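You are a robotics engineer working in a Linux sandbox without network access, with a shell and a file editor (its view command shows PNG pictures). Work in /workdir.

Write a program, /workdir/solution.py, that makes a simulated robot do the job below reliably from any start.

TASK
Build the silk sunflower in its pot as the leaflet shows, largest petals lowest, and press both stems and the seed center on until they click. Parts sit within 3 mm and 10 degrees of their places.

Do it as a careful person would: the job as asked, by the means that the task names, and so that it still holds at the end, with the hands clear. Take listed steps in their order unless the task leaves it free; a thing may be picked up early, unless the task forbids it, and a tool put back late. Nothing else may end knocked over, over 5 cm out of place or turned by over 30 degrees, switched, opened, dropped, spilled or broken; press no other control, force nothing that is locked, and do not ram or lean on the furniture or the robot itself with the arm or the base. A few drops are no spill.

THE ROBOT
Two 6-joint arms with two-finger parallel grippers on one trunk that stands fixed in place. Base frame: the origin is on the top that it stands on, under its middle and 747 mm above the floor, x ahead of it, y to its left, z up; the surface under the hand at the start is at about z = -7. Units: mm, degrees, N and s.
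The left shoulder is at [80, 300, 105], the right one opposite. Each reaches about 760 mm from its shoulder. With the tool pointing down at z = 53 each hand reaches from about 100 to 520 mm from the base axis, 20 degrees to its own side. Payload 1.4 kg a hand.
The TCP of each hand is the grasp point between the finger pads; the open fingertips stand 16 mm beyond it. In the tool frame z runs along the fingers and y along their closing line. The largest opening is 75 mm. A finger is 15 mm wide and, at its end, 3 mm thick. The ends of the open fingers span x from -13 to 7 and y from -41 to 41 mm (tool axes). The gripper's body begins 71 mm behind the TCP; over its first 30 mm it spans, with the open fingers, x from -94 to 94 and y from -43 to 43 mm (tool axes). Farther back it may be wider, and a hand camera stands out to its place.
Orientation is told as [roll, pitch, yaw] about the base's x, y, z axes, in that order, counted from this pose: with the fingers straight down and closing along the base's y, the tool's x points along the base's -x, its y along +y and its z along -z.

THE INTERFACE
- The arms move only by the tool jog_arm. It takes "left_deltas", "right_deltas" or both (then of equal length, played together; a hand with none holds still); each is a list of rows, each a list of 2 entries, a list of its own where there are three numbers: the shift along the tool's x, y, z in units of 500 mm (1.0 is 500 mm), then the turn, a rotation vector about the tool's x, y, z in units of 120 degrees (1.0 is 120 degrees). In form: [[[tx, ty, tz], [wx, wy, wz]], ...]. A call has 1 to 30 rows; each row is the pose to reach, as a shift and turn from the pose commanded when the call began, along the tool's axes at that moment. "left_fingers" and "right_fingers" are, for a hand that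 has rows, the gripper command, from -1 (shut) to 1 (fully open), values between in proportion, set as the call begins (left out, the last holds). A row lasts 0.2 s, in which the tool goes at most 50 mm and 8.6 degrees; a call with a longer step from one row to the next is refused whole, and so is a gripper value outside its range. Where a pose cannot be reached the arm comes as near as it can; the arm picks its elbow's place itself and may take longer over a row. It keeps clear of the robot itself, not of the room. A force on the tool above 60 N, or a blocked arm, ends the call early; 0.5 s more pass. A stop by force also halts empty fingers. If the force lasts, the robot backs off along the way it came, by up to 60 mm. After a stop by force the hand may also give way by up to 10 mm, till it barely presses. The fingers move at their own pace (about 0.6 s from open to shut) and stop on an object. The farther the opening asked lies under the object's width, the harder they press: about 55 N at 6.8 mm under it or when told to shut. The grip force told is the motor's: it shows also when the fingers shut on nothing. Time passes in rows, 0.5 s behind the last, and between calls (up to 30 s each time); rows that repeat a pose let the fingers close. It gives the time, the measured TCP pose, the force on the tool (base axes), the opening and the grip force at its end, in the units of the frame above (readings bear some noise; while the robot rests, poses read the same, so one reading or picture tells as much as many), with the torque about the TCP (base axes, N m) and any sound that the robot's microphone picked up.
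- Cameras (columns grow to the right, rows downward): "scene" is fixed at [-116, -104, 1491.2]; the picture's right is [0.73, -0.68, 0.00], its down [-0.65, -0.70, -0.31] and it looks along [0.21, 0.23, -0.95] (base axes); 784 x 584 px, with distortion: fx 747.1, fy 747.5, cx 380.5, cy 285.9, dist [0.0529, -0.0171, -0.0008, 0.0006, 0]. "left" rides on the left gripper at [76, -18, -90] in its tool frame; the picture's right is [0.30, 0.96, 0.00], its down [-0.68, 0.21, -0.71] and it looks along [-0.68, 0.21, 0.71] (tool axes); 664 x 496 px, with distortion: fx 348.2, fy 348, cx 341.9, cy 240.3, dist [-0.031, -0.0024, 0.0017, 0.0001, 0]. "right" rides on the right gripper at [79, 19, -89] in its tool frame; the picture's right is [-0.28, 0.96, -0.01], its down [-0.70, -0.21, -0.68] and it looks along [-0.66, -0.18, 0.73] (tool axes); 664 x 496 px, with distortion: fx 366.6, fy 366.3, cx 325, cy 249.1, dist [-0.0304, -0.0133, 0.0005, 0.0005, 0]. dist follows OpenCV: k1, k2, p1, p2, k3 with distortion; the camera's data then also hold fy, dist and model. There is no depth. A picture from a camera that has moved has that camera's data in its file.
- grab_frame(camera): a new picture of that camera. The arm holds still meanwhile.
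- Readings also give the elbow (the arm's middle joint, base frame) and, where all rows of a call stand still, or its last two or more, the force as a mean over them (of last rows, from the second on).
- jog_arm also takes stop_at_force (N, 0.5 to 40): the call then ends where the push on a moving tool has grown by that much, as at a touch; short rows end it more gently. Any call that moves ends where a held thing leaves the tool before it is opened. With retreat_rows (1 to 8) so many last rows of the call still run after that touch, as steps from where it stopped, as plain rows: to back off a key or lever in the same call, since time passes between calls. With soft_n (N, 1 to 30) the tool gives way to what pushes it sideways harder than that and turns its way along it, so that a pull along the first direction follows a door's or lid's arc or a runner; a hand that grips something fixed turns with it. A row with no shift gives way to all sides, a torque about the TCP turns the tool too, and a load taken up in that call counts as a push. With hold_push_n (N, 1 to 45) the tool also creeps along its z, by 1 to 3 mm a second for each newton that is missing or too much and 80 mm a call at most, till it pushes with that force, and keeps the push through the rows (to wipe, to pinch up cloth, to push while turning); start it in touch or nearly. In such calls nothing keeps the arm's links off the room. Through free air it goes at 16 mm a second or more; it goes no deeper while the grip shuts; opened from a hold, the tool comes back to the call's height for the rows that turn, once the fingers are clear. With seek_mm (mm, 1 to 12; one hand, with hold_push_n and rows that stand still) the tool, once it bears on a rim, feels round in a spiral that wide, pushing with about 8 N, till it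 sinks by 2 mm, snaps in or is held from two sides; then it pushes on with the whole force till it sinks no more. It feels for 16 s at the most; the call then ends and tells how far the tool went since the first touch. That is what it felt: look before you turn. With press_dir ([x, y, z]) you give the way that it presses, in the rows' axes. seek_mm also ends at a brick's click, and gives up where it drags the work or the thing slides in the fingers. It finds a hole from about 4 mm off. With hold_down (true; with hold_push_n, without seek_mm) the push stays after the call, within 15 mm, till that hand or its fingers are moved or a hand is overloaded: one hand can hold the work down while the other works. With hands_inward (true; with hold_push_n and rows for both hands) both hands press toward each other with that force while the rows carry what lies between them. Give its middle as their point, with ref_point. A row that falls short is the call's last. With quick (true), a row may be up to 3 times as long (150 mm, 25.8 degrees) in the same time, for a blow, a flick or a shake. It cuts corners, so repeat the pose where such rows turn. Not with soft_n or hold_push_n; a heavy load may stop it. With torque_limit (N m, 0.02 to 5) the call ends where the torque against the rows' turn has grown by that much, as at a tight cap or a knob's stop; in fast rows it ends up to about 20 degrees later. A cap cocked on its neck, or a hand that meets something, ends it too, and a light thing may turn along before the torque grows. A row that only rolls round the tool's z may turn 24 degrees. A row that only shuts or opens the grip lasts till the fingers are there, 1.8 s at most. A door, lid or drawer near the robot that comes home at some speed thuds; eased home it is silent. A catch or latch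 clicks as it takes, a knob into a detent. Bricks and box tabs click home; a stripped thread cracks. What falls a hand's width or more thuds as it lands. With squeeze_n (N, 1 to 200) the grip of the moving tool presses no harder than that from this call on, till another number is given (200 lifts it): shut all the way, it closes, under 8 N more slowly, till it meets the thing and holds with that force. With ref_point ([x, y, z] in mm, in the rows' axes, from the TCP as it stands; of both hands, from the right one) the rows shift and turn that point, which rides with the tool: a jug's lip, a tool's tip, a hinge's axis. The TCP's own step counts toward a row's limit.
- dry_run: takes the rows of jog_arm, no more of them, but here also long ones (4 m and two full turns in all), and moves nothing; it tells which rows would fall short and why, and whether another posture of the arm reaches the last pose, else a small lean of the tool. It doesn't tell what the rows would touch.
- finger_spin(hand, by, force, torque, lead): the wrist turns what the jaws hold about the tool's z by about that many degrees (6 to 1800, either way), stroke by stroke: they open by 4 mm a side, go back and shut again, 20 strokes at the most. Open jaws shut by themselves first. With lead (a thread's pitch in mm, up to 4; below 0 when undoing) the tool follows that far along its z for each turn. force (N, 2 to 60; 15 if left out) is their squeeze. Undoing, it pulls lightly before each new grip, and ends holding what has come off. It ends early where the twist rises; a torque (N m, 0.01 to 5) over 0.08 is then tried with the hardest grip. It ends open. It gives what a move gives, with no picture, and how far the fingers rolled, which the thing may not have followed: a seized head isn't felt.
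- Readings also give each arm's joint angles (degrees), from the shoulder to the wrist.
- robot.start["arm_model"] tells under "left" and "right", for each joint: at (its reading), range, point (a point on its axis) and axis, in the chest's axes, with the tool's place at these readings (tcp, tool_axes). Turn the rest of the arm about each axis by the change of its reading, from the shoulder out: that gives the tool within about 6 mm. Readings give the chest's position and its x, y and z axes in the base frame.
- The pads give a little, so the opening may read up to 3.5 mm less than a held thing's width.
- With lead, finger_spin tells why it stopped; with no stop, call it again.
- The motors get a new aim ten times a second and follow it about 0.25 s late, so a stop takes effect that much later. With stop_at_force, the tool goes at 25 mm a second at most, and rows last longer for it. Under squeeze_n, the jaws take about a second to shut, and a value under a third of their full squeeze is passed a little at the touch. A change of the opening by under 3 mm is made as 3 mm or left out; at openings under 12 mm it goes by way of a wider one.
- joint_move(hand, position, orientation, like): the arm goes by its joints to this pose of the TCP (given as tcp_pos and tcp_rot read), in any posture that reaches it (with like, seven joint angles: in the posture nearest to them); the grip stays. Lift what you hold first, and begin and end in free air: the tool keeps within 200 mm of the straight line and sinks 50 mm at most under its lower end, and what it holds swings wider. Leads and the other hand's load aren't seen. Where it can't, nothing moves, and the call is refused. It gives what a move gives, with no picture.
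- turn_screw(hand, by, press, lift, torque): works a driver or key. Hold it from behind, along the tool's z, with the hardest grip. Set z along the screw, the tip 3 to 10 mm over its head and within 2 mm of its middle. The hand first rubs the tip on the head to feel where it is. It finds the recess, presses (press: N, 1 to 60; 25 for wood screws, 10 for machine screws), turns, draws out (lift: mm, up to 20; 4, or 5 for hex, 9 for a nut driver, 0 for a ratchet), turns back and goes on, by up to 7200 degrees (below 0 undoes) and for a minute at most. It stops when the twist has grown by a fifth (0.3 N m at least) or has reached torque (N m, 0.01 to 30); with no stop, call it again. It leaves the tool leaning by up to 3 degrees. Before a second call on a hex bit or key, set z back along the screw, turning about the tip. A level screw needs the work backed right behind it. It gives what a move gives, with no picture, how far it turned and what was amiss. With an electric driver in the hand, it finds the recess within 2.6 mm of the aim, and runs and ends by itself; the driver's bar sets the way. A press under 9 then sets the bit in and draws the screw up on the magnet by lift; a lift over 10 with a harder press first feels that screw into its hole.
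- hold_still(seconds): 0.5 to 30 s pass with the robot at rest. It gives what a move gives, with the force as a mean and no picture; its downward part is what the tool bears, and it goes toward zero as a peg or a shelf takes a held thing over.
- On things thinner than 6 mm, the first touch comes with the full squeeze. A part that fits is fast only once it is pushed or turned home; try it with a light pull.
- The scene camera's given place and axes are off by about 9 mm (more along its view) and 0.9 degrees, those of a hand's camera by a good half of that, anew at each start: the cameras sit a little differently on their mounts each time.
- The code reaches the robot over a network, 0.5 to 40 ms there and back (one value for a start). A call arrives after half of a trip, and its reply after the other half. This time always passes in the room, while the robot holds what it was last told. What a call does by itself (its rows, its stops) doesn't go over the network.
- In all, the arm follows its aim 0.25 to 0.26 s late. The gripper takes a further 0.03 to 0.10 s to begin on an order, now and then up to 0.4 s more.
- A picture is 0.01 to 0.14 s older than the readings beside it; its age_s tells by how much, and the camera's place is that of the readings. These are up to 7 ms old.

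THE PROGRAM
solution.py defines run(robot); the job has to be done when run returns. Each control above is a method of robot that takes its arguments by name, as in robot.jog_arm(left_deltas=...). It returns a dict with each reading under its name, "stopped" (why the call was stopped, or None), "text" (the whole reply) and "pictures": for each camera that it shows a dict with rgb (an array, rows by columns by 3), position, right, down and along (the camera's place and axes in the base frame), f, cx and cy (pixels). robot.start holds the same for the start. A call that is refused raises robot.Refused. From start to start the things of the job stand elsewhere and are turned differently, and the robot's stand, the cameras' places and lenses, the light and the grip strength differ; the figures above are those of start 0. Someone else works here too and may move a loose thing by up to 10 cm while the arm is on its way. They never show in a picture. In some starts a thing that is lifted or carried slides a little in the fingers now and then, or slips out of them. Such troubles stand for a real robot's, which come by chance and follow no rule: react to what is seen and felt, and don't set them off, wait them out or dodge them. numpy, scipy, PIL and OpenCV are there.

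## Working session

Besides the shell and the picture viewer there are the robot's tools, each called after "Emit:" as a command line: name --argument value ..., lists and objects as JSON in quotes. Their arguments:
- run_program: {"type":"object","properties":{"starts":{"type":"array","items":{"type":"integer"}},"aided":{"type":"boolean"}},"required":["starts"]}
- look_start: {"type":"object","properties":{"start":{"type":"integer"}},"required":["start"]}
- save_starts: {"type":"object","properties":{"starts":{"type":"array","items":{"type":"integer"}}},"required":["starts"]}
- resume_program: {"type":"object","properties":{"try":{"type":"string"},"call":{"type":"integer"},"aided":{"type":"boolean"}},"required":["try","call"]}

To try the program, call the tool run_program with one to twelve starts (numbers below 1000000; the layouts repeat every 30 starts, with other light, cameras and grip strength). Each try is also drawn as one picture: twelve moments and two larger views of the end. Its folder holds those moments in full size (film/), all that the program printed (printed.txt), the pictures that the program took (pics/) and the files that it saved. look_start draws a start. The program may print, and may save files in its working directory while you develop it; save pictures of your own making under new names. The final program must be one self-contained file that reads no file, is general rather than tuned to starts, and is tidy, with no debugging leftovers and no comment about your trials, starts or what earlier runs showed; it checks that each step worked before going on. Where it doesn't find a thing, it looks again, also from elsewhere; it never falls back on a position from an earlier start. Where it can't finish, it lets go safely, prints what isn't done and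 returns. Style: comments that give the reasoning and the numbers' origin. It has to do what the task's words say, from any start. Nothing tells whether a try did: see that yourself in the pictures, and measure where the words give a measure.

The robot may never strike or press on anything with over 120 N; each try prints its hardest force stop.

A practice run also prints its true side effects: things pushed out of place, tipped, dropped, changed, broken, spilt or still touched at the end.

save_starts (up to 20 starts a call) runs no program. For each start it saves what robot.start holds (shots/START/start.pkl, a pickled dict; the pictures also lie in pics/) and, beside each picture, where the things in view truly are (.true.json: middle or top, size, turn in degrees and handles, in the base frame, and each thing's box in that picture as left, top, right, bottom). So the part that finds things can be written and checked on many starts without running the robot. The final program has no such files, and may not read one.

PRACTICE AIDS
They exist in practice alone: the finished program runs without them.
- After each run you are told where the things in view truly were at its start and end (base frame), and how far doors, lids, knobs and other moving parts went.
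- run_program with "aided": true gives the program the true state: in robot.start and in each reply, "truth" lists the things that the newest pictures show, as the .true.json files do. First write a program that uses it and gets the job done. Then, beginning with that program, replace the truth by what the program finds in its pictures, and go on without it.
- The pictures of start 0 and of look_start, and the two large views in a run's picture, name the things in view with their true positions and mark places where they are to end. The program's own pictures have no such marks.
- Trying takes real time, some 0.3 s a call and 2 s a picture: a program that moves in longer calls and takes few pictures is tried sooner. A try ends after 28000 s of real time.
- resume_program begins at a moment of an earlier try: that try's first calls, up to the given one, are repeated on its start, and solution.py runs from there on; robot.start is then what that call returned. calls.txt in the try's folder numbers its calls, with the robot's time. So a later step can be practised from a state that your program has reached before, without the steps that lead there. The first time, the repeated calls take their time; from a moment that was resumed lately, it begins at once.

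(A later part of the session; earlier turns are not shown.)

```bash
cd /workdir && cat dev/src/64_parts.py dev/src/66_spot.py dev/src/70_rig.py
```

```text
# ---------------------------------------------------------------------------------------------
# The parts. Sizes were measured in close pictures and hold for a pot 100 mm wide; the whole kit
# is scaled by one factor, which is measured on the pot. A part's frame has its origin in the
# middle of its top (of the collar or hub, where it has one).
# ---------------------------------------------------------------------------------------------
class Kind:
    def __init__(self, name, model, tall, length, body, width=0.0, depth=0.0, grips=None, marks=None,
                 hanging=None, lifted_model=None):
        self.name, self.model = name, model
        self.lifted_model = lifted_model or model  # what can be relied on in the fingers or on the flower
        self.tall = tall  # its top over the table, as it waits
        self.length = length  # from its top to its bottom, along its axis
        self.body = np.array(body, float)  # upright cylinders round it: x, y, radius, low, high
        self.hanging = np.array(hanging or body, float)  # the same once it is lifted: petals droop
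        self.width, self.depth = width, depth  # where it is gripped: diameter, and fingertips below its top
        self.grips = grips  # how far (degrees) the closing line may be turned from its y; None if it is round
        self.marks = marks  # points on it and beside it that tell which way it faces
        self.reach = (norm(self.body[:, :2]) + self.body[:, 2]).max()


def marks_along(points, aside):
    """Points on a part (weight 1) and beside it (weight -1), for both its mirror halves."""
    on = np.array(points, float)
    return np.vstack([np.c_[on, np.ones(len(on))], np.c_[on + aside, -np.ones(len(on))]])


ROUND, NEAR_SIDE, FAR_SIDE = (0, 180), (0, 65), (110, 180)
HUB_BODY = [0, 0, 12, -10, 0]


def sleeve(radius, bore, length, tint, sunk=0.0):
    """A collar or a hub; `sunk` is how far the mouth of its bore lies under its outer rim."""
    return Round([(radius, 0), (radius, -length)], tint,
                 [(bore, -sunk, dark, ROUND), (radius, 0, None, NEAR_SIDE)], spacing=0.7)


def petal_ring(size, tall, radius, *hanging):
    return Kind(size + " petal ring", sleeve(11.4, 4.1, 9.8, None, 0.2), tall, 10.0,
                [HUB_BODY, [0, 0, radius, -tall, -4]], 22.8, 7.0, hanging=[HUB_BODY, *hanging],
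                lifted_model=sleeve(11.5, 4.1, 9.8, None, 0.6).above(-5))


POT = Kind("pot", Round([(50, 0), (50, -12)], None, [(46, 0, green, NEAR_SIDE), (45.7, -3, green, FAR_SIDE),
                                                     (10.1, -0.2, pure_green, ROUND)], -6, 2.0),
           66.7, 66.7, [[0, 0, 50, -66.7, 0]])
# The stems are gripped just over their shoulders, so that they cannot slide up under the press.
LOWER = Kind("lower stem", Round([(2.5, 0), (3.8, -2), (3.8, -13.6), (5.65, -15.6), (5.65, -61), (8.5, -61),
                                  (8.5, -67), (4.7, -67), (4.7, -93), (3.2, -95.3)], green),
             101.0, 95.3, [[0, 0, 8.5, -95.3, 0]], 11.3, 58.0)
# With both leaves on, only its tip shows, green on green; the collar under it tells where that is.
TIP_AND_COLLAR = Round([*LOWER.model.profile[:3], (3.8, -15.6), (11.2, -15.6), (11.2, -30)], green,
                       [(6.05, -15.6, dark, NEAR_SIDE), (11.2, -15.6, None, NEAR_SIDE)], -24)
UPPER = Kind("upper stem", Round([(2.5, 0), (3.7, -2), (3.7, -54), (7.6, -54), (7.6, -90)], green),
             95.7, 90.0, [[0, 0, 7.6, -90, 0]], 7.4, 51.0)
# The bow's x runs along the loop that is on the right when its tails point at the viewer. It is
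# gripped between the loops and well above the tails, in whose fork a fingertip would catch.
BOW_COLLAR = sleeve(11.2, 6.05, 14.95, red)
BOW = Kind("bow", BOW_COLLAR, 15.0, 15.0, [[0, -6, 45, -15, 0]], 22.4, 5.0, 20.0,
           np.vstack([marks_along([[s * (3 + 19 * u), -11 - 30 * u, -10 - 4.5 * u] for u in np.linspace(0.3, 0.9, 7)]
                                  + [[s * x, 0, -8] for x in (15, 18, 42)], [side * 7, side * s * 6, 0])
                      for s in (1, -1) for side in (1, -1)]), lifted_model=BOW_COLLAR.above(-7))
LEAF = Kind("leaf", sleeve(11.2, 6.05, 14.95, green), 15.0, 15.0,
            [[0, 0, 12, -15, 0], [48, 0, 28, -15, 0], [75, 0, 17, -15, -4]],
            22.4, 11.0, 40.0,
            np.vstack([marks_along([[x, s * (y - 3), z] for x, y, z in ((35, 23, -5), (40, 25.5, -5), (46, 26.5, -5.5),
                                                                       (53, 25, -6.5), (60, 22, -7.5), (68, 17.5, -9),
                                                                       (75, 13, -11), (83, 7, -13))], [0, s * 6, 0])
                       for s in (1, -1)]))
CALYX = Kind("calyx", sleeve(11.4, 4.1, 9.8, None).above(-5), 9.8, 10.0, [HUB_BODY, [0, 0, 43, -10, -4]], 22.8, 6.0,
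             hanging=[HUB_BODY, [0, 0, 43, -18, -4]])
LARGE = petal_ring("large", 12.6, 74, [0, 0, 40, -22, -4], [0, 0, 68, -50, -20])
MIDDLE = petal_ring("middle", 13.1, 63, [0, 0, 38, -22, -4], [0, 0, 58, -44, -16])
SMALL = petal_ring("small", 11.7, 50, [0, 0, 49, -26, -4])
SEED = Kind("seed center", Round([(15.3, 0), (21.2, -2), (24.4, -6.5), (24.7, -19.9)], dark, spacing=1.5),
            20.0, 20.0, [[0, 0, 25, -20, 0]], 49.4, 15.0)
BLOCK = Kind("stem block", None, 34.0, 34.0, [[0, 0, 66, -34, 0]])
BLOCK_HALF, STEM_HOLES = np.array([62.0, 28.5, 17.0]), np.array([[33.4, 0, 0], [-33.4, 0, 0]])
STEMS, RINGS = (LOWER, UPPER), (LARGE, MIDDLE, SMALL)
# The leaflet's steps. Its pictures show the lower leaf 10 degrees from the bow's right loop and
# the upper leaf over the left loop.
ORDER = [POT, LOWER, BOW, LEAF, LEAF, UPPER, CALYX, LARGE, MIDDLE, SMALL, SEED]
LEAF_TURNS = (10.0, 180.0)


class Thing:
    """A part and where it is, in the base frame or in a tool frame."""

    def __init__(self, kind, p, R, scale, lifted=False):
        self.kind, self.p, self.R, self.scale = kind, p, R, scale
        self.body, self.model = (kind.hanging, kind.lifted_model) if lifted else (kind.body, kind.model)
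        self.shown = kind.tall - 35.0 if kind in STEMS else kind.length + 1  # how much of it is in sight
        self.lean = 1.5 if kind in STEMS + RINGS else 0.4  # how far off upright it may stand, degrees
        self.guide = None  # a coarse model by which it is found, if its own is easily mistaken
        self.doubt = 0.0  # how far from here it has to be looked for, if it fell or was not seen, mm

    def moved(self, p, R):
        """The thing as it is carried, seen from a frame in which its present frame has the pose p, R."""
        return Thing(self.kind, p + R @ self.p, R @ self.R, self.scale, lifted=True)

    @property
    def facing(self):
        return bearing_of(self.R[:, 0])

    @property
    def middle(self):
        """The middle of its outline, on the base frame's floor."""
        return at_height(self.p + self.R[:, :2] @ self.kind.body[:, :2].mean(0), 0.0)

    def on_axis(self, below):
        return self.p - below * self.scale * self.R[:, 2]

    def solids(self):
        if self.kind is BLOCK:
            return [Box(self.on_axis(BLOCK_HALF[2]), self.R, BLOCK_HALF * self.scale + [3, 3, 0])]
        return [Post(self.p + self.R @ [x, y, 0], radius + self.doubt, self.p[2] + low, self.p[2] + high)
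                for x, y, radius, low, high in self.body * self.scale]

    def balls(self):
        balls = []
        for x, y, radius, low, high in self.body * self.scale:
            size = min(radius, 9.0)
            for z in np.linspace(low + size, high - size, int((high - low) / 12)) if high - low > 24 else [(low + high) / 2]:
                for out in np.arange(radius - size, -0.1, -2 * size):
                    balls += [[*(np.array([x, y, z]) + out * level(a)), size]
                              for a in np.linspace(0, 360, int(3 * out / size) + 1, endpoint=False)]
        balls = np.array(balls)
        return np.c_[self.p + balls[:, :3] @ self.R.T, balls[:, 3]]




# ---------------------------------------------------------------------------------------------
# Spotting: a picture is laid flat on the table, and each part's outline is tried on its colour.
# ---------------------------------------------------------------------------------------------
CELL, FINE = 10.0, 2.5  # mm; what is hidden is worked out on the coarse map, shapes on the fine one
MAP = np.stack(np.meshgrid(np.arange(-150, 801, CELL), np.arange(-1000, 1001, CELL), [0.0], indexing="ij"), -1)[:, :, 0]


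def disc(radius, x=0.0):
    return x, 0, x, 0, radius


# For each colour: hue and saturation (with the table as grey), the heights between which it is
# seen, the overlap that a true match has, and the outlines of the things of that colour as
# strokes: from x, y to x, y, and half the width.
COLOURS = [((56, 88), (0.28, 0.85), (63.5,), 0.89, {POT: (disc(45.5),)}),
           ((12, 46), (0.22, 0.72), (3.0, 32.0), 0.72, {BLOCK: tuple((-48, y, 48, y, 14.5) for y in (-14, 0, 14))}),
           ((2, 46), (0.3, 0.85), (2.0, 14.0), 0.92, {SEED: (disc(24.5),)}),
           ((28, 58), (0.72, 1.0), (4.0,), 0.94, {LARGE: (disc(67),), MIDDLE: (disc(56.5),), SMALL: (disc(45.5),)}),
           ((-28, 11), (0.36, 1.0), (7.0,), 0.62,
            {BOW: (disc(14), (-36, 0, 36, 0, 11), (0, 0, 20, -34, 6), (0, 0, -20, -34, 6))}),
           ((88, 155), (0.26, 1.0), (7.0,), 0.82,
            {CALYX: (disc(38),), LEAF: (disc(13), (0, 0, 85, 0, 6), disc(26, 47), disc(19, 62), disc(12, 74))})]
LOOK_ALIKE = {kind: set(kinds) for kinds in [STEMS] + [colour[-1] for colour in COLOURS] for kind in kinds}


def grey_of(views):
    """The colour that a camera gives the grey table: the brighter half of what lies between the arms."""
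    cells = MAP[25:55:2, 70:131:2].reshape(-1, 3)
    colours = np.vstack([colours_at(view, view.pixels(cells))[view.shows(cells)] for view in views])
    return np.median(colours[colours.min(1) >= np.median(colours.min(1))], 0)


def in_sight(eye, points, solids):
    """Whether no solid stands between the eye and points on the table; flat things do not count."""
    sight = (eye - points)[..., None, :]
    passing = points[..., None, :] + np.minimum(np.arange(0.0, 480, 16), norm(sight))[..., None] * unit(sight)
    return np.all((distance_to(solids, passing) > 7) | (passing[..., 2] < points[..., None, 2] + 26), -1)


def finer(coarse):
    return cv2.resize(coarse.astype(np.float32), None, fx=CELL / FINE, fy=CELL / FINE)


def colour_map(view, mask, heights, solids):
    """Fine maps of where the colour is, and of where it could have been seen."""
    on, seen = 1.0, 1.0
    for z in heights:
        points = MAP + z * UP
        pixels, shown = view.pixels(points), view.shows(points) & (unit(view.place - points)[..., 2] > 0.2)
        coloured = cv2.remap(mask, finer(pixels), None, cv2.INTER_LINEAR) > 0.5
        near = shown & ndimage.maximum_filter(coloured[2::4, 2::4], 13)
        for cells in np.array_split(np.argwhere(near), near.sum() // 1000 + 1):
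            shown[tuple(cells.T)] = in_sight(view.place, points[tuple(cells.T)], solids)
        on, seen = on * coloured, seen * (finer(shown) > 0.99)
    # Closing fills the gaps between the sepals, in the bow's loops and behind the stems.
    on = cv2.morphologyEx(np.float32(on * seen), cv2.MORPH_CLOSE, cv2.getStructuringElement(cv2.MORPH_ELLIPSE, (5, 5)))
    return np.float32(on * seen), np.float32(seen)


@lru_cache(maxsize=1000)
def stencils(strokes, facing, scale):
    """An outline's inside and a band round it, on the fine map, with the origin in the middle."""
    strokes = np.array(strokes, float) * scale
    steps = np.arange(-44, 45) * FINE
    points = np.stack(np.meshgrid(steps, steps, indexing="ij"), -1) @ turn([0, 0, facing])[:2, :2]
    start, run = strokes[:, :2], strokes[:, 2:4] - strokes[:, :2]
    off = points[:, :, None] - start
    along = np.clip((off * run).sum(-1) / ((run ** 2).sum(1) + 1e-9), 0, 1)
    out = (norm(off - along[..., None] * run) - strokes[:, 4]).min(-1)
    return np.float32(out <= 0), np.float32((out > 0) & (out < 14))


def matches(on, seen, strokes, scale):
    """The best places of one outline on a piece of the map: cell, facing, overlap, share in sight."""
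    facings = np.arange(0.0, 360, 6) if len(strokes) > 1 else np.zeros(1)
    overlaps, wholes = [], []
    for facing in facings:
        inside, band = stencils(strokes, facing, scale)
        hit, spill, shown, around = (cv2.filter2D(a, -1, b, borderType=cv2.BORDER_CONSTANT)
                                     for a in (on, seen) for b in (inside, band))
        overlaps.append(hit / (0.3 * inside.sum() + 0.7 * shown + spill))
        wholes.append((shown + around) / (inside.sum() + band.sum()))
    overlap, turned = np.max(overlaps, 0), np.argmax(overlaps, 0)
    return [(np.array([i, j]), facings[turned[i, j]], overlap[i, j], wholes[turned[i, j]][i, j])
            for i, j in np.argwhere((overlap > 0.35) & (overlap == ndimage.maximum_filter(overlap, 15)))]


class Sighting:
    """A thing in one picture: its overlap against a true match's, and the share of it in sight."""

    def __init__(self, thing, score, whole):
        self.thing, self.score, self.whole = thing, score, whole


def spot(view, grey, table, scale, solids):
    """What a picture seems to show, the best match first."""
    hue, saturation, _ = cv2.split(cv2.cvtColor(view.smooth / np.float32(grey), cv2.COLOR_RGB2HSV))
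    found = []
    for (first, last), (pale, full), heights, usual, outlines in COLOURS:
        mask = np.float32(((hue - first) % 360 < last - first) & (saturation > pale) & (saturation <= full))
        on, seen = colour_map(view, mask, table + scale * np.array(heights), solids)
        for patch in ndimage.find_objects(ndimage.label(cv2.blur(on, (15, 15)) > 0.25)[0]):
            window = tuple(slice(max(s.start - 24, 0), s.stop + 24) for s in patch)
            for kind, strokes in outlines.items():
                for cell, facing, overlap, whole in matches(on[window], seen[window], strokes, scale):
                    place = MAP[0, 0, :2] + FINE * (cell + [s.start for s in window] + 0.5) - CELL / 2
                    thing = Thing(kind, at_height(place, table + scale * kind.tall), turn([0, 0, facing]), scale)
                    found.append(Sighting(thing, overlap / usual, whole))
    kept = []  # outlines compete for a place
    for match in sorted(found, key=lambda match: -match.score):
        if match.score > 0.6 and all(norm(match.thing.middle - other.thing.middle) > 55 for other in kept):
            kept.append(match)
    return kept


class Rig:
    """Both arms and what is known of the table."""

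    def __init__(self, robot):
        self.robot, self.rng = robot, np.random.default_rng(0)
        self.table, self.scale, self.sized = -7.0, 1.0, False  # until the pot is measured
        self.headroom = 0.0  # how high over the table the arms stay while things on it are unknown
        self.wall = 0.0  # how far to the left the room is known to be free
        self.fixed = {}  # solids to keep clear of, by name
        self.loose = []  # the things that wait on the table
        self.flower = []  # the pot and the parts on it, from the bottom up
        self.hints = []  # things that were glimpsed, to be looked at better when they are needed
        self.places = [foot_of(side) for side in SIDES.values()]  # points known to be on the table
        self.grey = {}  # the table's colour by arm; None stands for the scene camera
        self.unchecked = []  # the part that has yet to be inspected: as it should sit, and as it was left
        self.fallen = set()  # kinds of parts that have slipped out of the fingers
        self.jams = self.corrections = 0  # of the present part
        self.faults = []  # what could not be set right
        self.facing, self.planned = 0.0, False  # the bearing of the bow's right loop, and whether it is chosen
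        self.clicks = 0  # heard since the present part came over its peg
        self.working = None
        self.arms = [Arm(self, name) for name in SIDES]

    def listen(self, reply):
        heard = reply["text"].partition("heard:")[2]
        self.clicks += "snap" in heard or "click" in heard
        return reply

    def note(self, reply):
        for arm in self.arms:
            arm.note(reply)
        return self.listen(reply)

    def picture(self, camera):
        return self.listen(self.robot.grab_frame(camera=camera))["pictures"][camera]

    def other(self, arm):
        return self.arms[1 - self.arms.index(arm)]

    def retire(self, arm):
        if norm((arm.q - arm.rest) * JOINT_STRIDE) > 50:
            self.working = arm
            arm.travel(arm.rest, margin=35)

    def use(self, arm):
        """One arm works at a time; the other one rests."""
        self.retire(self.other(arm))
        self.working = arm
        return arm

    def widen(self, wall):
        self.wall = max(self.wall, wall)
        for arm in self.arms:
            arm.choose_rest()

    def solids(self, arm=None, without=()):
        """What stands in an arm's way, or will once it is that arm's turn."""
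        solids = STAND + list(self.fixed.values())
        if arm is not None:
            other = self.other(arm)
            middles, radii = other.balls(other.q if arm is self.working else other.rest)
            solids = solids + [Balls(middles, radii + 12)]
        things = self.loose + self.flower + self.unchecked
        return solids + [solid for thing in things if thing not in without for solid in thing.solids()]

    def bounds(self, handled=()):
        """The table and the wall. A part that is handled tells best how low the table lies under it."""
        table = min([self.table + self.headroom] + [thing.p[2] - thing.kind.tall * thing.scale for thing in handled])
        return [Plane(UP, table), Plane([0, -1, 0], -self.wall)]

    def waiting(self, kind):
        return [thing for thing in self.loose if thing.kind is kind]
```

```bash
cd /workdir && cat dev/src/72_look.py dev/src/74_survey.py
```

```text
# ---------------------------------------------------------------------------------------------
# Close looks
# ---------------------------------------------------------------------------------------------
# A part in plain sight shows over 80 % of its edges, one on the flower over 50, a wrong place about 25.
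GOOD_SHARE, FAIR_SHARE, POOR_SHARE = 0.6, 0.48, 0.28


class Missing(Trouble):
    """A thing is not where it was thought to be."""

    def __init__(self, thing):
        super().__init__("the %s is not where it was" % thing.kind.name)
        self.thing = thing


def in_frame(arm, local, margin):
    """Whether the hand's camera shows points of the tool frame, `margin` mm clear of the fingers."""
    eye, axes = arm.mount
    seen = (local - eye) @ axes
    shown = np.all(np.abs(seen[..., :2]) < [0.82, 0.61] * seen[..., 2:], -1)
    shown[shown] = ~behind_fingers(eye, local[shown], FULL_OPENING if arm.held is None else arm.width, margin)
    return shown


def view_posture(arm, middle, size, distance, elevation, before=(), without=(), also=None):
    """A posture whose camera has a free sight of a point, from another side than the views `before`.

    `size` is how far the sight has to be free to its sides and up and down; `also` are points
    that had better be in the picture too.
    """
    rng, count, (eye, axes) = arm.rig.rng, 4000, arm.mount
    load, solids = arm.load(), arm.rig.solids(arm, without)
    for stretch in (1.2, 1.2, 1.6, 2.0, 2.0, 2.5):
        yaws = arm.heading(middle) + rng.uniform(-110, 110, count)
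        R = tool_axes(yaws, rng.uniform(-15, 55, count))
        flat = rng.uniform([-0.8, -0.6], [0.8, 0.4], (count, 2))
        away = distance * rng.uniform(0.9, 1.0 + rng.uniform(0, stretch, count))
        p = middle - (R @ (eye + away[:, None] * unit(np.c_[flat, np.ones(count)]) @ axes.T)[..., None])[..., 0]
        q, room = arm.solve(p, R)
        places = p + R @ eye
        across = unit(np.cross(middle - places, UP))
        keys = middle + np.stack([a * size[0] * across + b * size[1] * UP
                                  for b in (0, 1, -1) for a in (0, 1, -1)], 1)
        local = (keys - p[:, None]) @ R
        slope = np.degrees(np.arcsin(unit(places - middle)[:, 2]))
        score = (-3 * away / distance - np.abs(slope - elevation) / 15 - norm(flat) + 4 * steady(arm.side, q)
                 - np.abs(yaws - arm.heading(middle)) / 90 - norm((q - arm.q) * JOINT_STRIDE) / 500)
        if also is not None:
            score += 3 * in_frame(arm, (also - p[:, None]) @ R, 3.0).mean(1)
        if before:
            apart = np.array([norm(unit(places - middle) - unit(view.place - middle)) for view in before]).min(0)
            score += 6 * np.minimum(apart, 0.8)
        best = np.flatnonzero((room > 4) & (slope > 3) & in_frame(arm, local, 3.0).all(1))
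        best = best[np.argsort(-score[best])]
        for first in range(0, len(best), 40):
            chunk = best[first:first + 40]
            free = arm.gaps(q[chunk], arm.hand(FULL_OPENING if arm.held is None else 0.0)) > 16
            rays = unit(local[chunk] - eye)
            past = norm(np.cross(rays[:, :, None], load[:, :3] - eye)) - load[:, 3]
            free &= np.all((past > 0) | (rays @ (load[:, :3] - eye).T < 0), (1, 2))
            shares = np.linspace(0.05, 0.95, 19)[:, None, None]
            sight = keys[chunk][:, None, :3] * (1 - shares) + places[chunk][:, None, None] * shares
            free &= distance_to(solids, sight).min((1, 2)) > 0
            if free.any():
                return q[chunk[free.argmax()]]
    raise Trouble("no place to look from")


def look_at(arm, *where, **more):
    arm.travel(view_posture(arm, *where, **more), FULL_OPENING if arm.held is None else None)
    return arm.look()


def fit_thing(thing, views, search, sizing=False):
    spread = [max(search / 3, 5.0)] * 2 + [12.0 if thing.kind in RINGS or thing.doubt else 5.0]
    spread += [thing.lean, thing.lean, 0, 0.02 * sizing]
    model, p, upright = thing.model.above(-thing.shown), thing.p, turn([0, 0, thing.facing])
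    if thing.guide is not None:
        p, search = fit_model(thing.guide, views, p, upright, thing.scale, spread, search).p, 3.5
    tips = [thing.R] + [turn(18 * level(a)) @ upright for a in range(0, 360, 72)] if thing.lean > 3 else [upright]
    scales = np.arange(0.93, 1.09, 0.015) if sizing else [thing.scale]
    return max((fit_model(model, views, p, R, scale, spread, search) for R in tips for scale in scales),
               key=lambda fit: sum(fit.shares))


def facing_in(thing, views, around=180.0):
    """The turn about its axis (degrees) that best lays a leaf's or the bow's marks on its colour."""
    turns = np.arange(-around, around + 0.5, 1.0)
    marks = thing.kind.marks
    points = thing.p + thing.scale * marks[:, :3] @ (thing.R @ turn(np.multiply.outer(turns, UP))).transpose(0, 2, 1)
    score = -1e-3 * np.abs(turns)
    for view in views:
        coloured = np.clip(thing.kind.model.tint(colours_at(view, view.pixels(points))) / 0.15 - 0.7, 0, 1)
        score = score + ((coloured - 0.5) * view.shows(points) * marks[:, 3]).sum(1)
    return turns[np.argmax(ndimage.gaussian_filter1d(score, 2.5))]


def measure(arm, thing, count=2, sizing=False):
    """Look at a thing from `count` sides and put it where the pictures show it; gives those pictures.

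    Pictures of the peg also take in the part that has just been put on it.
    """
    kind, beside, on_table = thing.kind, arm.rig.unchecked, thing in arm.rig.loose
    half = min(thing.shown + 8 * bool(beside), 60.0) / 2 if kind is not POT else 4.0
    wide = max(45.0 if kind is POT else 26.0 if kind is SEED else 14.0, 0.7 * thing.doubt)
    distance = max(165.0 if kind is POT else 140.0, 2.4 * thing.doubt)
    elevation = 45.0 if kind not in STEMS else 38.0 if beside else 25.0
    marked, tried, good = (beside or [thing])[0], [], []
    while len(good) < count:
        marks = None if marked.kind.marks is None else marked.p + marked.kind.marks[::5, :3] @ marked.R.T
        tried.append(look_at(arm, thing.on_axis(half), (wide, half + 3), distance, elevation, tried, [thing, *beside], marks))
        fit = fit_thing(thing, good + tried[-1:], 8.0 + thing.doubt / 4 if good else max(thing.doubt, 18.0), sizing)
        if fit.share > (GOOD_SHARE if on_table or thing.doubt else FAIR_SHARE) and (on_table or sizing or abs(fit.p[2] - thing.p[2]) < 9):
            good.append(tried[-1])
            for other in arm.rig.flower + beside if not on_table else []:  # the flower moves as one
                other.p = other.p + (fit.p - thing.p) * (other is not thing)
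            thing.p, thing.R, thing.scale = fit.p, fit.R, fit.scale
        elif len(tried) - len(good) == 3 or fit.share < POOR_SHARE and not good:
            raise Missing(thing)
    if thing.doubt:
        thing.doubt = 0.0
        return measure(arm, thing)
    if kind.marks is not None:
        thing.R = thing.R @ turn([0, 0, facing_in(thing, good)])
    return good


def find_flower(arm):
    """Someone may have moved the pot: look for its rim from farther off."""
    parts, views = arm.rig.flower + arm.rig.unchecked, []
    pot = parts[0]
    steps = np.arange(-105.0, 106, 35)
    places = [pot.p + [x, y, 0] for x in steps for y in steps if np.hypot(x, y) < pot.doubt + 15]
    for _ in range(3):
        views.append(look_at(arm, pot.p, (75.0, 7.0), 270.0, 40.0, views, parts))
        fit = max((fit_model(pot.model, views[-1:], place, pot.R, pot.scale, [10, 10, 1.0, 0, 0, 0, 0.02], 24.0)
                   for place in places), key=lambda fit: fit.hits)
        if fit.share > POOR_SHARE:
            shift = at_height(fit.p - pot.p, 0.0)
            for part in parts:
                part.p, part.doubt = part.p + shift, 0.0
            return
    raise Trouble("the pot is not to be seen")


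# ---------------------------------------------------------------------------------------------
# Looking the table over from above
# ---------------------------------------------------------------------------------------------
TALL_THINGS, FLAT_THINGS = 122.0, 25.0  # headroom while the pot or the stems are unknown, or only other parts


def high_postures(arm):
    """Many safe postures well over the table, with their tool poses."""
    rng, count = arm.rig.rng, 6000
    headings = rng.uniform(-105, 105, count)
    p = arm.foot + level(headings) * rng.uniform(130, 450, (count, 1)) + rng.uniform(150, 350, (count, 1)) * UP
    R = tool_axes(headings + rng.uniform(-100, 100, count), rng.uniform(-25, 50, count))
    R = R @ turn(rng.uniform([-20, 0, -30], [20, 0, 30], (count, 3)))
    q, room = arm.solve(p, R)
    good = np.flatnonzero((room > 6) & upright_enough(q) & steady(arm.side, q))
    good = good[np.concatenate([arm.gaps(q[chunk], arm.hand(FULL_OPENING)) > 38 for chunk in np.array_split(good, 10)])]
    if not len(good):
        raise Trouble("no room over the table for the %s arm" % arm.name)
    return q[good], p[good], R[good]


def varied_views(arm, middle, count):
    """Pictures that all look toward one place, with the joints as different as can be."""
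    q, p, R = high_postures(arm)
    toward = (unit(middle - p - R @ arm.mount[0]) * (R @ arm.mount[1][:, 2])).sum(1)
    q, chosen = q[np.argsort(-np.minimum(toward, np.cos(np.radians(33))), kind="stable")[:6 * count]], [0]
    while len(chosen) < count:
        chosen.append(norm(q[:, None] - q[chosen]).min(1).argmax())
    views = []
    while chosen:
        arm.travel(q[chosen.pop(norm((q[chosen] - arm.q) * JOINT_STRIDE).argmin())], FULL_OPENING, margin=35)
        views.append(arm.look())
    return views


def leaflet_box(specks, rng):
    """The leaflet's printed face holds most of the specks. Its bare rim is 25 mm wide, its prop 165 deep."""
    near = specks[np.all((specks > [280, -900, 25]) & (specks < [1000, 900, 330]), 1)]
    if len(near) < 60:
        raise Trouble("the leaflet was not seen")
    a, b, c = near[rng.integers(len(near), size=(3, 300))]
    normals = np.cross(b - a, c - a)
    on = np.abs(near @ normals.T - (a * normals).sum(1)) < 4 * norm(normals)
    face = near[on[:, on.sum(0).argmax()]]
    inward = np.linalg.svd(face - face.mean(0), full_matrices=False)[2][2]
    inward *= np.sign(inward[0])
    across = unit(np.cross(UP, inward))
    axes = np.stack([inward, across, np.cross(inward, across)], 1)
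    low, high = np.sort(face @ axes, 0)[[1, -2]] + [[0, -38, -150], [165, 38, 22]]
    return Box(axes @ (low + high) / 2, axes, (high - low) / 2)


def first_look(rig):
    """Calibrate the arms, find the leaflet and take hints from the scene camera.

    Nothing is known yet, so the table counts as full: things up to 115 mm high anywhere, the
    leaflet leaning back from about the hands' starting line, and the wall just beside the left
    arm's foot plate.
    """
    rig.headroom = TALL_THINGS
    scenes = [View(rig.robot.start["pictures"]["scene"])]
    rig.fixed = {"leaflet": Box([600, -145, 55], turn([0, 22, 0]), [185, 605, 165]),
                 "scene camera": Balls(scenes[0].place[None], np.array([90.0]))}
    middles, radii = rig.arms[0].balls(rig.arms[0].q)
    rig.widen(max(440.0, (middles[:, 1] + radii).max() + 10))
    for arm in rig.arms:
        p, _ = arm.pose
        arm.line(p - 60 * level(arm.heading(p)) + 50 * UP, tool_axes(arm.heading(p), 10))
        rig.retire(arm)
    views = []
    for count in (16, 10, 10):
        for arm in rig.arms:
            scenes.append(View(rig.picture("scene")))
            views += varied_views(rig.use(arm), np.array([570.0, -70, 120]), count)
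        try:
            rig.fixed["leaflet"] = leaflet_box(calibrate(rig.arms, views), rig.rng)
            break
        except Trouble as trouble:
            print("More pictures are needed:", trouble)
    else:
        raise Trouble("the arms could not be calibrated")
    scenes.append(View(rig.picture("scene")))
    rig.grey = {arm: grey_of([view for view in views + scenes if view.arm is arm]) for arm in (*rig.arms, None)}
    for scene in scenes:
        take_in(rig, scene, [])


def overview(rig, points, weights):
    """A picture from above of as many of the points as can be, and how well it shows each (0 to 1)."""
    choices = []
    for arm in rig.arms:
        q, p, R = (column[:700] for column in high_postures(arm))
        places = (p + R @ arm.mount[0])[:, None]
        # Near and steep is best.
        sight = (in_frame(arm, (points - p[:, None]) @ R, 6.0) * unit(places - points)[..., 2] ** 2
                 * np.minimum(380 / norm(places - points), 1))
        for k in np.argsort(-sight @ weights)[:max(1500 // len(points), 5)]:
            clear = sight[k] * in_sight(places[k], points, rig.solids(arm))
            choices.append((clear @ weights * (1.15 if arm is rig.working else 1), arm, q[k], clear))
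    _, arm, q, clear = max(choices, key=lambda choice: choice[0])
    rig.use(arm).travel(q, FULL_OPENING, margin=35)
    return arm.look(), clear


def lacking(rig, kinds):
    known = [thing.kind for thing in rig.loose + rig.flower]
    return {kind for kind in kinds if known.count(kind) < kinds.count(kind)}


def unsettled(thing):
    """A fallen part may lean on another; a ring that has hung stands up to 25 mm higher, on its petals."""
    thing.p, thing.doubt, thing.lean = thing.p + (12 if thing.kind in RINGS else 4) * UP, 30.0, 8.0
    return thing


def take_in(rig, view, kinds):
    """Note what a picture shows: sure things of the kinds that are asked for, and hints.

    The scene camera's place is off by centimetres, and seen aslant a part's height stretches its
    outline; so only a hand camera's steep view of a whole thing is sure.
    """
    hints = []
    for match in spot(view, rig.grey[view.arm], rig.table, rig.scale, rig.solids(view.arm)):
        thing, kind = match.thing, match.thing.kind
        if view.arm is not None and match.score > (0.86 if kind in (SEED, BLOCK) else 0.7):
            rig.widen(thing.p[1] + kind.reach + 30)  # the room goes on that far at least
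        if any(norm(thing.middle - other.middle) < 30 for other in rig.loose if other.kind in LOOK_ALIKE[kind]):
            continue
        sure = view.arm is not None and unit(view.place - thing.p)[2] > 0.66 and match.whole > 0.85
        fallen = lacking(rig, kinds) & rig.fallen & LOOK_ALIKE[kind]
        if kind in RINGS and fallen:  # it may stand on its drooped petals, which hides its size
            kind = fallen.pop()
            thing = Thing(kind, thing.p, thing.R, thing.scale)
        elif match.score < (0.78 if kind in fallen else 0.86):
            sure = False
        if not sure or kind not in lacking(rig, kinds):
            hints.append(thing)
            continue
        rig.places.append(thing.middle)
        (rig.flower if kind is POT else rig.loose).append(unsettled(thing) if kind in rig.fallen else thing)
        if kind is BLOCK:
            rig.loose += [stem_in(thing, hole, LOWER) for hole in STEM_HOLES]  # until they are told apart
    rig.hints = hints + rig.hints


def search(rig, kinds):
    """Look until things of all these kinds are known: where there are hints, else all over the table."""
    around = np.array([radius * level(a) for radius in (25, 70, 115) for a in range(0, 360, 45)])
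    cells = MAP[::7, ::7].reshape(-1, 3)
    cells = cells[np.min([norm(cells - arm.foot) for arm in rig.arms], 0) < 700]
    seen, tried = np.zeros(len(cells)), []
    for _ in range(50):
        wanted = lacking(rig, kinds)
        if not wanted:
            return

        def news(hint):
            """How far a hint lies from the known things that it could be; less after each look at it."""
            alike = [norm(hint.middle - thing.middle) for thing in rig.loose if thing.kind in LOOK_ALIKE[hint.kind]]
            looks = sum(norm(hint.middle - place) < 40 for place in tried)
            return min(alike + [130.0]) * 0.4 ** looks * bool(LOOK_ALIKE[hint.kind] & wanted)

        if max(map(news, rig.hints), default=0) < 35:
            take_in(rig, View(rig.picture("scene")), kinds)
        hint = max(rig.hints, key=news, default=None)
        if hint is not None and news(hint) >= 35:
            tried.append(hint.middle)
            view, _ = overview(rig, at_height(hint.middle, hint.p[2]) + around, np.repeat([3.0, 3.0, 1.0], 8))
        else:
            view, clear = overview(rig, cells, np.exp(-4 * seen))
            seen += clear
            tried = tried[1:]  # in time, each hint gets another look
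        take_in(rig, view, kinds)
    raise Lost("not found: " + ", ".join(kind.name for kind in lacking(rig, kinds)))


def stem_in(block, hole, kind):
    return Thing(kind, block.p + block.scale * (block.R @ hole + (kind.tall - BLOCK.tall) * UP), np.eye(3), block.scale)


def nearest_arm(rig, thing):
    """The arm that has a thing nearest to the middle of its reach."""
    return rig.use(min(rig.arms, key=lambda arm: abs(norm(thing.middle - arm.foot) - 330)))


def tell_stems(rig, block):
    """See which of the stems that still wait stands in which hole."""
    arm, guessed = nearest_arm(rig, block), [thing for thing in rig.loose if thing.kind in STEMS]
    kinds = [kind for kind in ORDER[len(rig.flower):] if kind in STEMS]
    ways = [[stem_in(block, hole, kind) for hole, kind in zip(holes, kinds)] for holes in (STEM_HOLES, STEM_HOLES[::-1])]
    views, scores = [], np.zeros(2)
    while len(views) < 2 or np.ptp(scores) < 0.3:
        if len(views) == 4:
            raise Missing(block)
        views.append(look_at(arm, block.p + 32 * UP, (42.0, 34.0), 190.0, 30.0, views, guessed))
        scores += [np.mean([fit_thing(stem, views[-1:], 10.0).share for stem in way]) for way in ways]
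    rig.loose = [thing for thing in rig.loose if thing not in guessed] + ways[scores.argmax()]


def take_stock(rig):
    """Find whatever is still needed and not known. The tall things come first, for the arms' sake."""
    if not rig.sized:
        search(rig, [POT, BLOCK])
        rig.headroom, pot = FLAT_THINGS, rig.flower[0]
        measure(nearest_arm(rig, pot), pot, 3, sizing=True)
        rig.scale, rig.table, rig.sized = pot.scale, pot.p[2] - POT.tall * pot.scale, True
        for thing in rig.loose:
            thing.scale, thing.p[2] = rig.scale, rig.table + thing.kind.tall * rig.scale
    search(rig, [kind for kind in ORDER if kind not in STEMS] + [BLOCK] * (UPPER in ORDER[len(rig.flower):]))
    rig.headroom, rig.hints = 0.0, []
    if len(rig.waiting(LOWER)) == 2:
        tell_stems(rig, rig.waiting(BLOCK)[0])
```

```bash
cd /workdir && cat dev/src/80_pick.py
```

```text
# ---------------------------------------------------------------------------------------------
# Gripping. The closing line is always level. The arm reaches high or far only with its fingers
# leaning forward, and a part keeps that lean from the table to the flower.
# ---------------------------------------------------------------------------------------------
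LEANS, BEARINGS = np.r_[-24.0, -12.0, 0:51:5], np.arange(0.0, 360, 10)
TIP_HALF, TIP_LENGTH = 5.9, 15.5  # the corners of a fingertip, from the TCP
SPARE_OPENING = 16.0
HARD_PRESS, MOST_PRESS = 43.0, 53.0  # N; push fits take up to 38, and the robot stops itself at 60


def grip_pose(thing, yaw, lean):
    """The tool pose that has the thing's axis on the pads, a little ahead of their lowest corner."""
    tipped = swing(UP, thing.R[:, 2])
    R = tipped @ tool_axes(yaw, lean)
    lean = np.asarray(lean)[..., None]
    way = np.where(lean < 0, -1, 1)
    corner = thing.on_axis(thing.kind.depth) - level(yaw) @ tipped.T * (way * TIP_HALF - lean / 12)
    return corner - way * TIP_HALF * R[..., 0] - TIP_LENGTH * R[..., 2], R


def strongest_press(arm, q, spot):
    """The force straight down (N) at which the motors' aim would reach a joint stop."""
    offsets, motors = push_offsets(arm.side, q, spot, -UP) + 1e-9, arm.reading_for(q)
    return ((np.where(offsets > 0, RANGES[:, 1], RANGES[:, 0]) - motors) / offsets).min(-1)


def ease(arm, thing, rise, without, pressing=False):
    """For each lean and bearing, how well the arm holds the thing there and up to `rise` higher.

    From 0 to 8, by the room left to the joint stops and to things around; below 0 it cannot.
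    """
    leans, yaws = (a.ravel() for a in np.meshgrid(LEANS, BEARINGS + thing.facing, indexing="ij"))
    p, R = grip_pose(thing, yaws, leans)
    q, room = zip(*(arm.solve(p + z * UP, R) for z in (0, rise / 2, rise)))
    score = np.minimum(np.min(room, 0) - 2.5, 8.0)
    hand = hand_balls(thing.kind.width + SPARE_OPENING, arm.told_mount[0])
    for postures in q:
        open_ = np.flatnonzero(score > 0)
        if len(open_):
            score[open_] = np.minimum(score[open_], (arm.gaps(postures[open_], hand, without) - SAFE_GAP) * 2)
    # Upright fingers straight ahead of a well bent arm are steadiest and best calibrated.
    score *= np.clip((q[0][:, 2] - 25) / 35, 0.2, 1)
    score *= 1 - 0.3 * np.abs(wrap(yaws - arm.heading(thing.p))) / 180 - 0.3 * np.abs(leans - 15) / 35
    if pressing:
        spot = ((thing.p - p)[:, None] @ R)[:, 0]
        score *= np.clip(strongest_press(arm, q[0], spot) / HARD_PRESS, 0.2, 1) ** 3
    return score.reshape(len(LEANS), len(BEARINGS))


def lift_for(kind):
    """How far the hand comes and goes straight: past a stem's tip, or till the petals hang free."""
    return max(35.0, kind.depth + 14, 0 if kind in STEMS else 4 - kind.hanging[:, 3].min())


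def table_ease(arm, thing, gone=()):
    return ease(arm, thing, lift_for(thing.kind), [thing, *gone])


class Grip:
    """The best way for an arm to take a thing, given its ease here and where the thing is to go."""

    def __init__(self, arm, thing, here, there):
        self.arm, self.thing = arm, thing
        if thing.kind.grips is None:
            both = np.minimum(here, there.max(1, keepdims=True))
        else:
            off = np.abs(wrap(2 * BEARINGS)) / 2 / thing.kind.grips
            both = np.where(off <= 1, np.minimum(here, there) * (1 - 0.4 * off ** 2), -1.0)
        row, column = np.unravel_index((both + 0.01 * here * (both > 0)).argmax(), both.shape)
        self.score, self.lean, self.yaw = both[row, column], LEANS[row], BEARINGS[column] + thing.facing


def best(grips):
    return max(grips, key=lambda grip: grip.score)


def confirm(arm, thing):
    """A last look: someone may have moved the thing while the hand was on its way."""
    fit = fit_model(thing.model.above(-thing.shown), [arm.look()], thing.p, thing.R, thing.scale,
                    [0.8, 0.8, 0.3, 0.2, 0.2, 0, 0], 3.5)
    if fit.share < 0.42 or norm(fit.p - thing.p) > (4.5 if fit.share > 0.8 else 3.0):
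        raise Missing(thing)
    thing.p = fit.p


def holds(arm, thing):
    """Whether the opening fits the thing; the pads give by up to 3.5 mm."""
    return -4.5 < arm.width - thing.kind.width * thing.scale < 2.5


def take(grip, rise):
    """Come straight down from `rise` above a thing and shut the fingers on it."""
    arm, thing, kind = grip.arm, grip.thing, grip.thing.kind
    opening = kind.width * thing.scale + SPARE_OPENING
    p, R = grip_pose(thing, grip.yaw, grip.lean)
    spot = R.T @ (thing.p - p)
    arm.approach(p + rise * UP, R, opening + SPARE_OPENING)
    if thing in arm.rig.loose:
        confirm(arm, thing)
    arm.line(p + 14 * UP, R, opening=opening)
    arm.centre(spot, thing.p + 12 * UP, 0.8)
    if not arm.creep(spot, thing.p, 3.0) and arm.point(spot)[2] > thing.p[2] + 2.5:
        raise Missing(thing)
    arm.fingers(0.0, 200.0 if kind in (*STEMS, SEED) else 30.0)
    if not holds(arm, thing):
        arm.fingers(opening)
        raise Missing(thing)
    p, R = arm.pose
    arm.held = held = thing.moved(-R.T @ p, R.T)
    held.p[1] -= held.on_axis(kind.depth)[1]  # the pads have centred it


def pick(grip):
    arm, thing, kind = grip.arm, grip.thing, grip.thing.kind
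    take(grip, lift_for(kind))
    arm.rig.loose.remove(thing)
    arm.source, arm.tries = thing, 0
    if kind in STEMS:  # out of its 29 mm hole, without dragging the block
        arm.creep(arm.held.on_axis(kind.length), thing.on_axis(kind.length) + 32 * thing.R[:, 2], 4.0, 0.5)
    arm.withdraw()
    check_hold(arm)


def check_hold(arm):
    """See how the part sits in the fingers; True if it has turned there.

    One picture cannot tell a shift along its line of sight, so that is left as it was.
    """
    held, view = arm.held, arm.look()
    p, R = view.tool
    part = held.moved(p, R)
    pivot = part.on_axis(part.kind.depth - 3)
    ray = unit(pivot - view.place)
    side = unit(np.cross(ray, part.R[:, 2]))

    def fit_from(tip, turning, search):
        tipped = turn(tip * R[:, 1])
        return fit_model(part.model, [view], pivot + tipped @ (part.p - pivot), tipped @ part.R, part.scale,
                         [0.2, 3.0, 3.0, turning, turning, 0, 0.01], search, 0.0,
                         (pivot, np.stack([ray, side, np.cross(side, ray)], 1)))

    firm, free = fit_from(0, 0.4, 4.0), fit_from(0, 5.0, 4.0)
    if free.share < 0.7:
        free = max([free] + [fit_from(tip, 5.0, 12.0) for tip in (0, 8, -8, 18, -18)], key=lambda fit: fit.hits * fit.share)
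    # Good fits of a part that sits still scatter by up to 3 degrees, poor ones by more.
    plain = free.share > 0.75 and angle_between(free.R[:, 2], part.R[:, 2]) > 3.5
    turned = free.hits > firm.hits * (1.0 if plain else 1.3)
    fit = free if turned else firm
    if not holds(arm, held) or fit.share < 0.4:
        raise Missing(held)
    if turned or norm(fit.p - part.p) > 2.5:
        print("The %s has slid in the fingers." % held.kind.name)
    held.p, held.R = R.T @ (fit.p - p), R.T @ fit.R
    return turned


def placing_pose(arm, target, easy):
    """The tool pose that has the held part upright at the target, from the table of ease there."""
    held = arm.held
    lean = np.degrees(np.arctan2(-held.R[0, 2], -held.R[2, 2]))
    yaw = target.facing - bearing_of(tool_axes(0.0, lean) @ held.R[:, 0])
    if held.kind.grips is None:
        yaw = target.facing + BEARINGS[easy[np.abs(LEANS - lean).argmin()].argmax()]
    R = tool_axes(yaw, lean)
    R = swing(R @ held.R[:, 2], UP) @ R
    return target.p - R @ held.p, R


def let_go(arm):
    """Open the fingers and draw the hand straight up; gives the part as it was left."""
    arm.relax()
    thing = arm.held.moved(*arm.pose)
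    arm.fingers(thing.kind.width * thing.scale + SPARE_OPENING)
    arm.held = None
    arm.withdraw()
    return thing


def put_down(arm, place):
    p, R = placing_pose(arm, place, table_ease(arm, place))
    over = 35.0 if place.kind in STEMS else 12.0
    arm.approach(p + lift_for(place.kind) * UP, R)
    arm.line(p + over * UP, R)
    end, goal = arm.held.on_axis(place.kind.length), place.on_axis(place.kind.length)
    arm.centre(end, goal + over * UP, 0.8)
    if place.kind in STEMS:
        goal = at_height(enter(arm, place.on_axis(place.kind.tall - BLOCK.tall), ASIDES), goal[2])
    arm.creep(end, goal - 0.5 * UP, 3.0)
    arm.rig.loose.append(unsettled(place) if place.kind in RINGS else place)
    let_go(arm)


def free_places(rig, thing, count):
    """Places for a part with room round them, among points that are known to be on the table."""
    solids, places = rig.solids(without=[thing]), []
    for _ in range(1500):
        point = rig.rng.dirichlet(np.ones(3)) @ rig.rng.choice(rig.places, 3)
        place = Thing(thing.kind, at_height(point, rig.table + thing.kind.tall * rig.scale),
                      turn([0, 0, rig.rng.uniform(0, 360)]), rig.scale)
        if (norm(point - rig.flower[0].middle) > 160 and len(places) < count
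                and all(distance_to(solids, at_height(post.place, post.low + 5)) > post.radius + 16 for post in place.solids())):
            places.append(place)
    return places


def set_aside(rig, thing, onward):
    """Move a part to a place from which an arm can take it on; `onward` is each arm's ease at its goal."""
    here, choices = {arm: table_ease(arm, thing) for arm in rig.arms}, []
    for place in free_places(rig, thing, 40):
        there = {arm: table_ease(arm, place, [thing]) for arm in rig.arms}
        first = best(Grip(arm, thing, here[arm], there[arm]) for arm in rig.arms)
        second = best(Grip(arm, place, there[arm], onward[arm]) for arm in rig.arms)
        if min(first.score, second.score) > 0:
            choices.append((first.score * second.score, first.arm, place))
    if not choices:
        for arm in rig.arms:
            arm.shyness -= 4.0
        raise Trouble("no way to take the %s" % thing.kind.name)
    _, arm, place = max(choices, key=lambda choice: choice[0])
    print("Setting the %s down elsewhere, for a better grip." % thing.kind.name)
    fetch(rig.use(arm), thing, table_ease(arm, place, [thing]))
    put_down(arm, place)


def fetch(arm, thing, there):
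    measure(arm, thing)
    grip = Grip(arm, thing, table_ease(arm, thing), there)
    if grip.score <= 0:
        raise Trouble("the %s arm has no grip on the %s" % (arm.name, thing.kind.name))
    note(thing.kind.name, arm.name, "score %.1f lean %d yaw %.0f" % (grip.score, grip.lean, grip.yaw))
    pick(grip)
```

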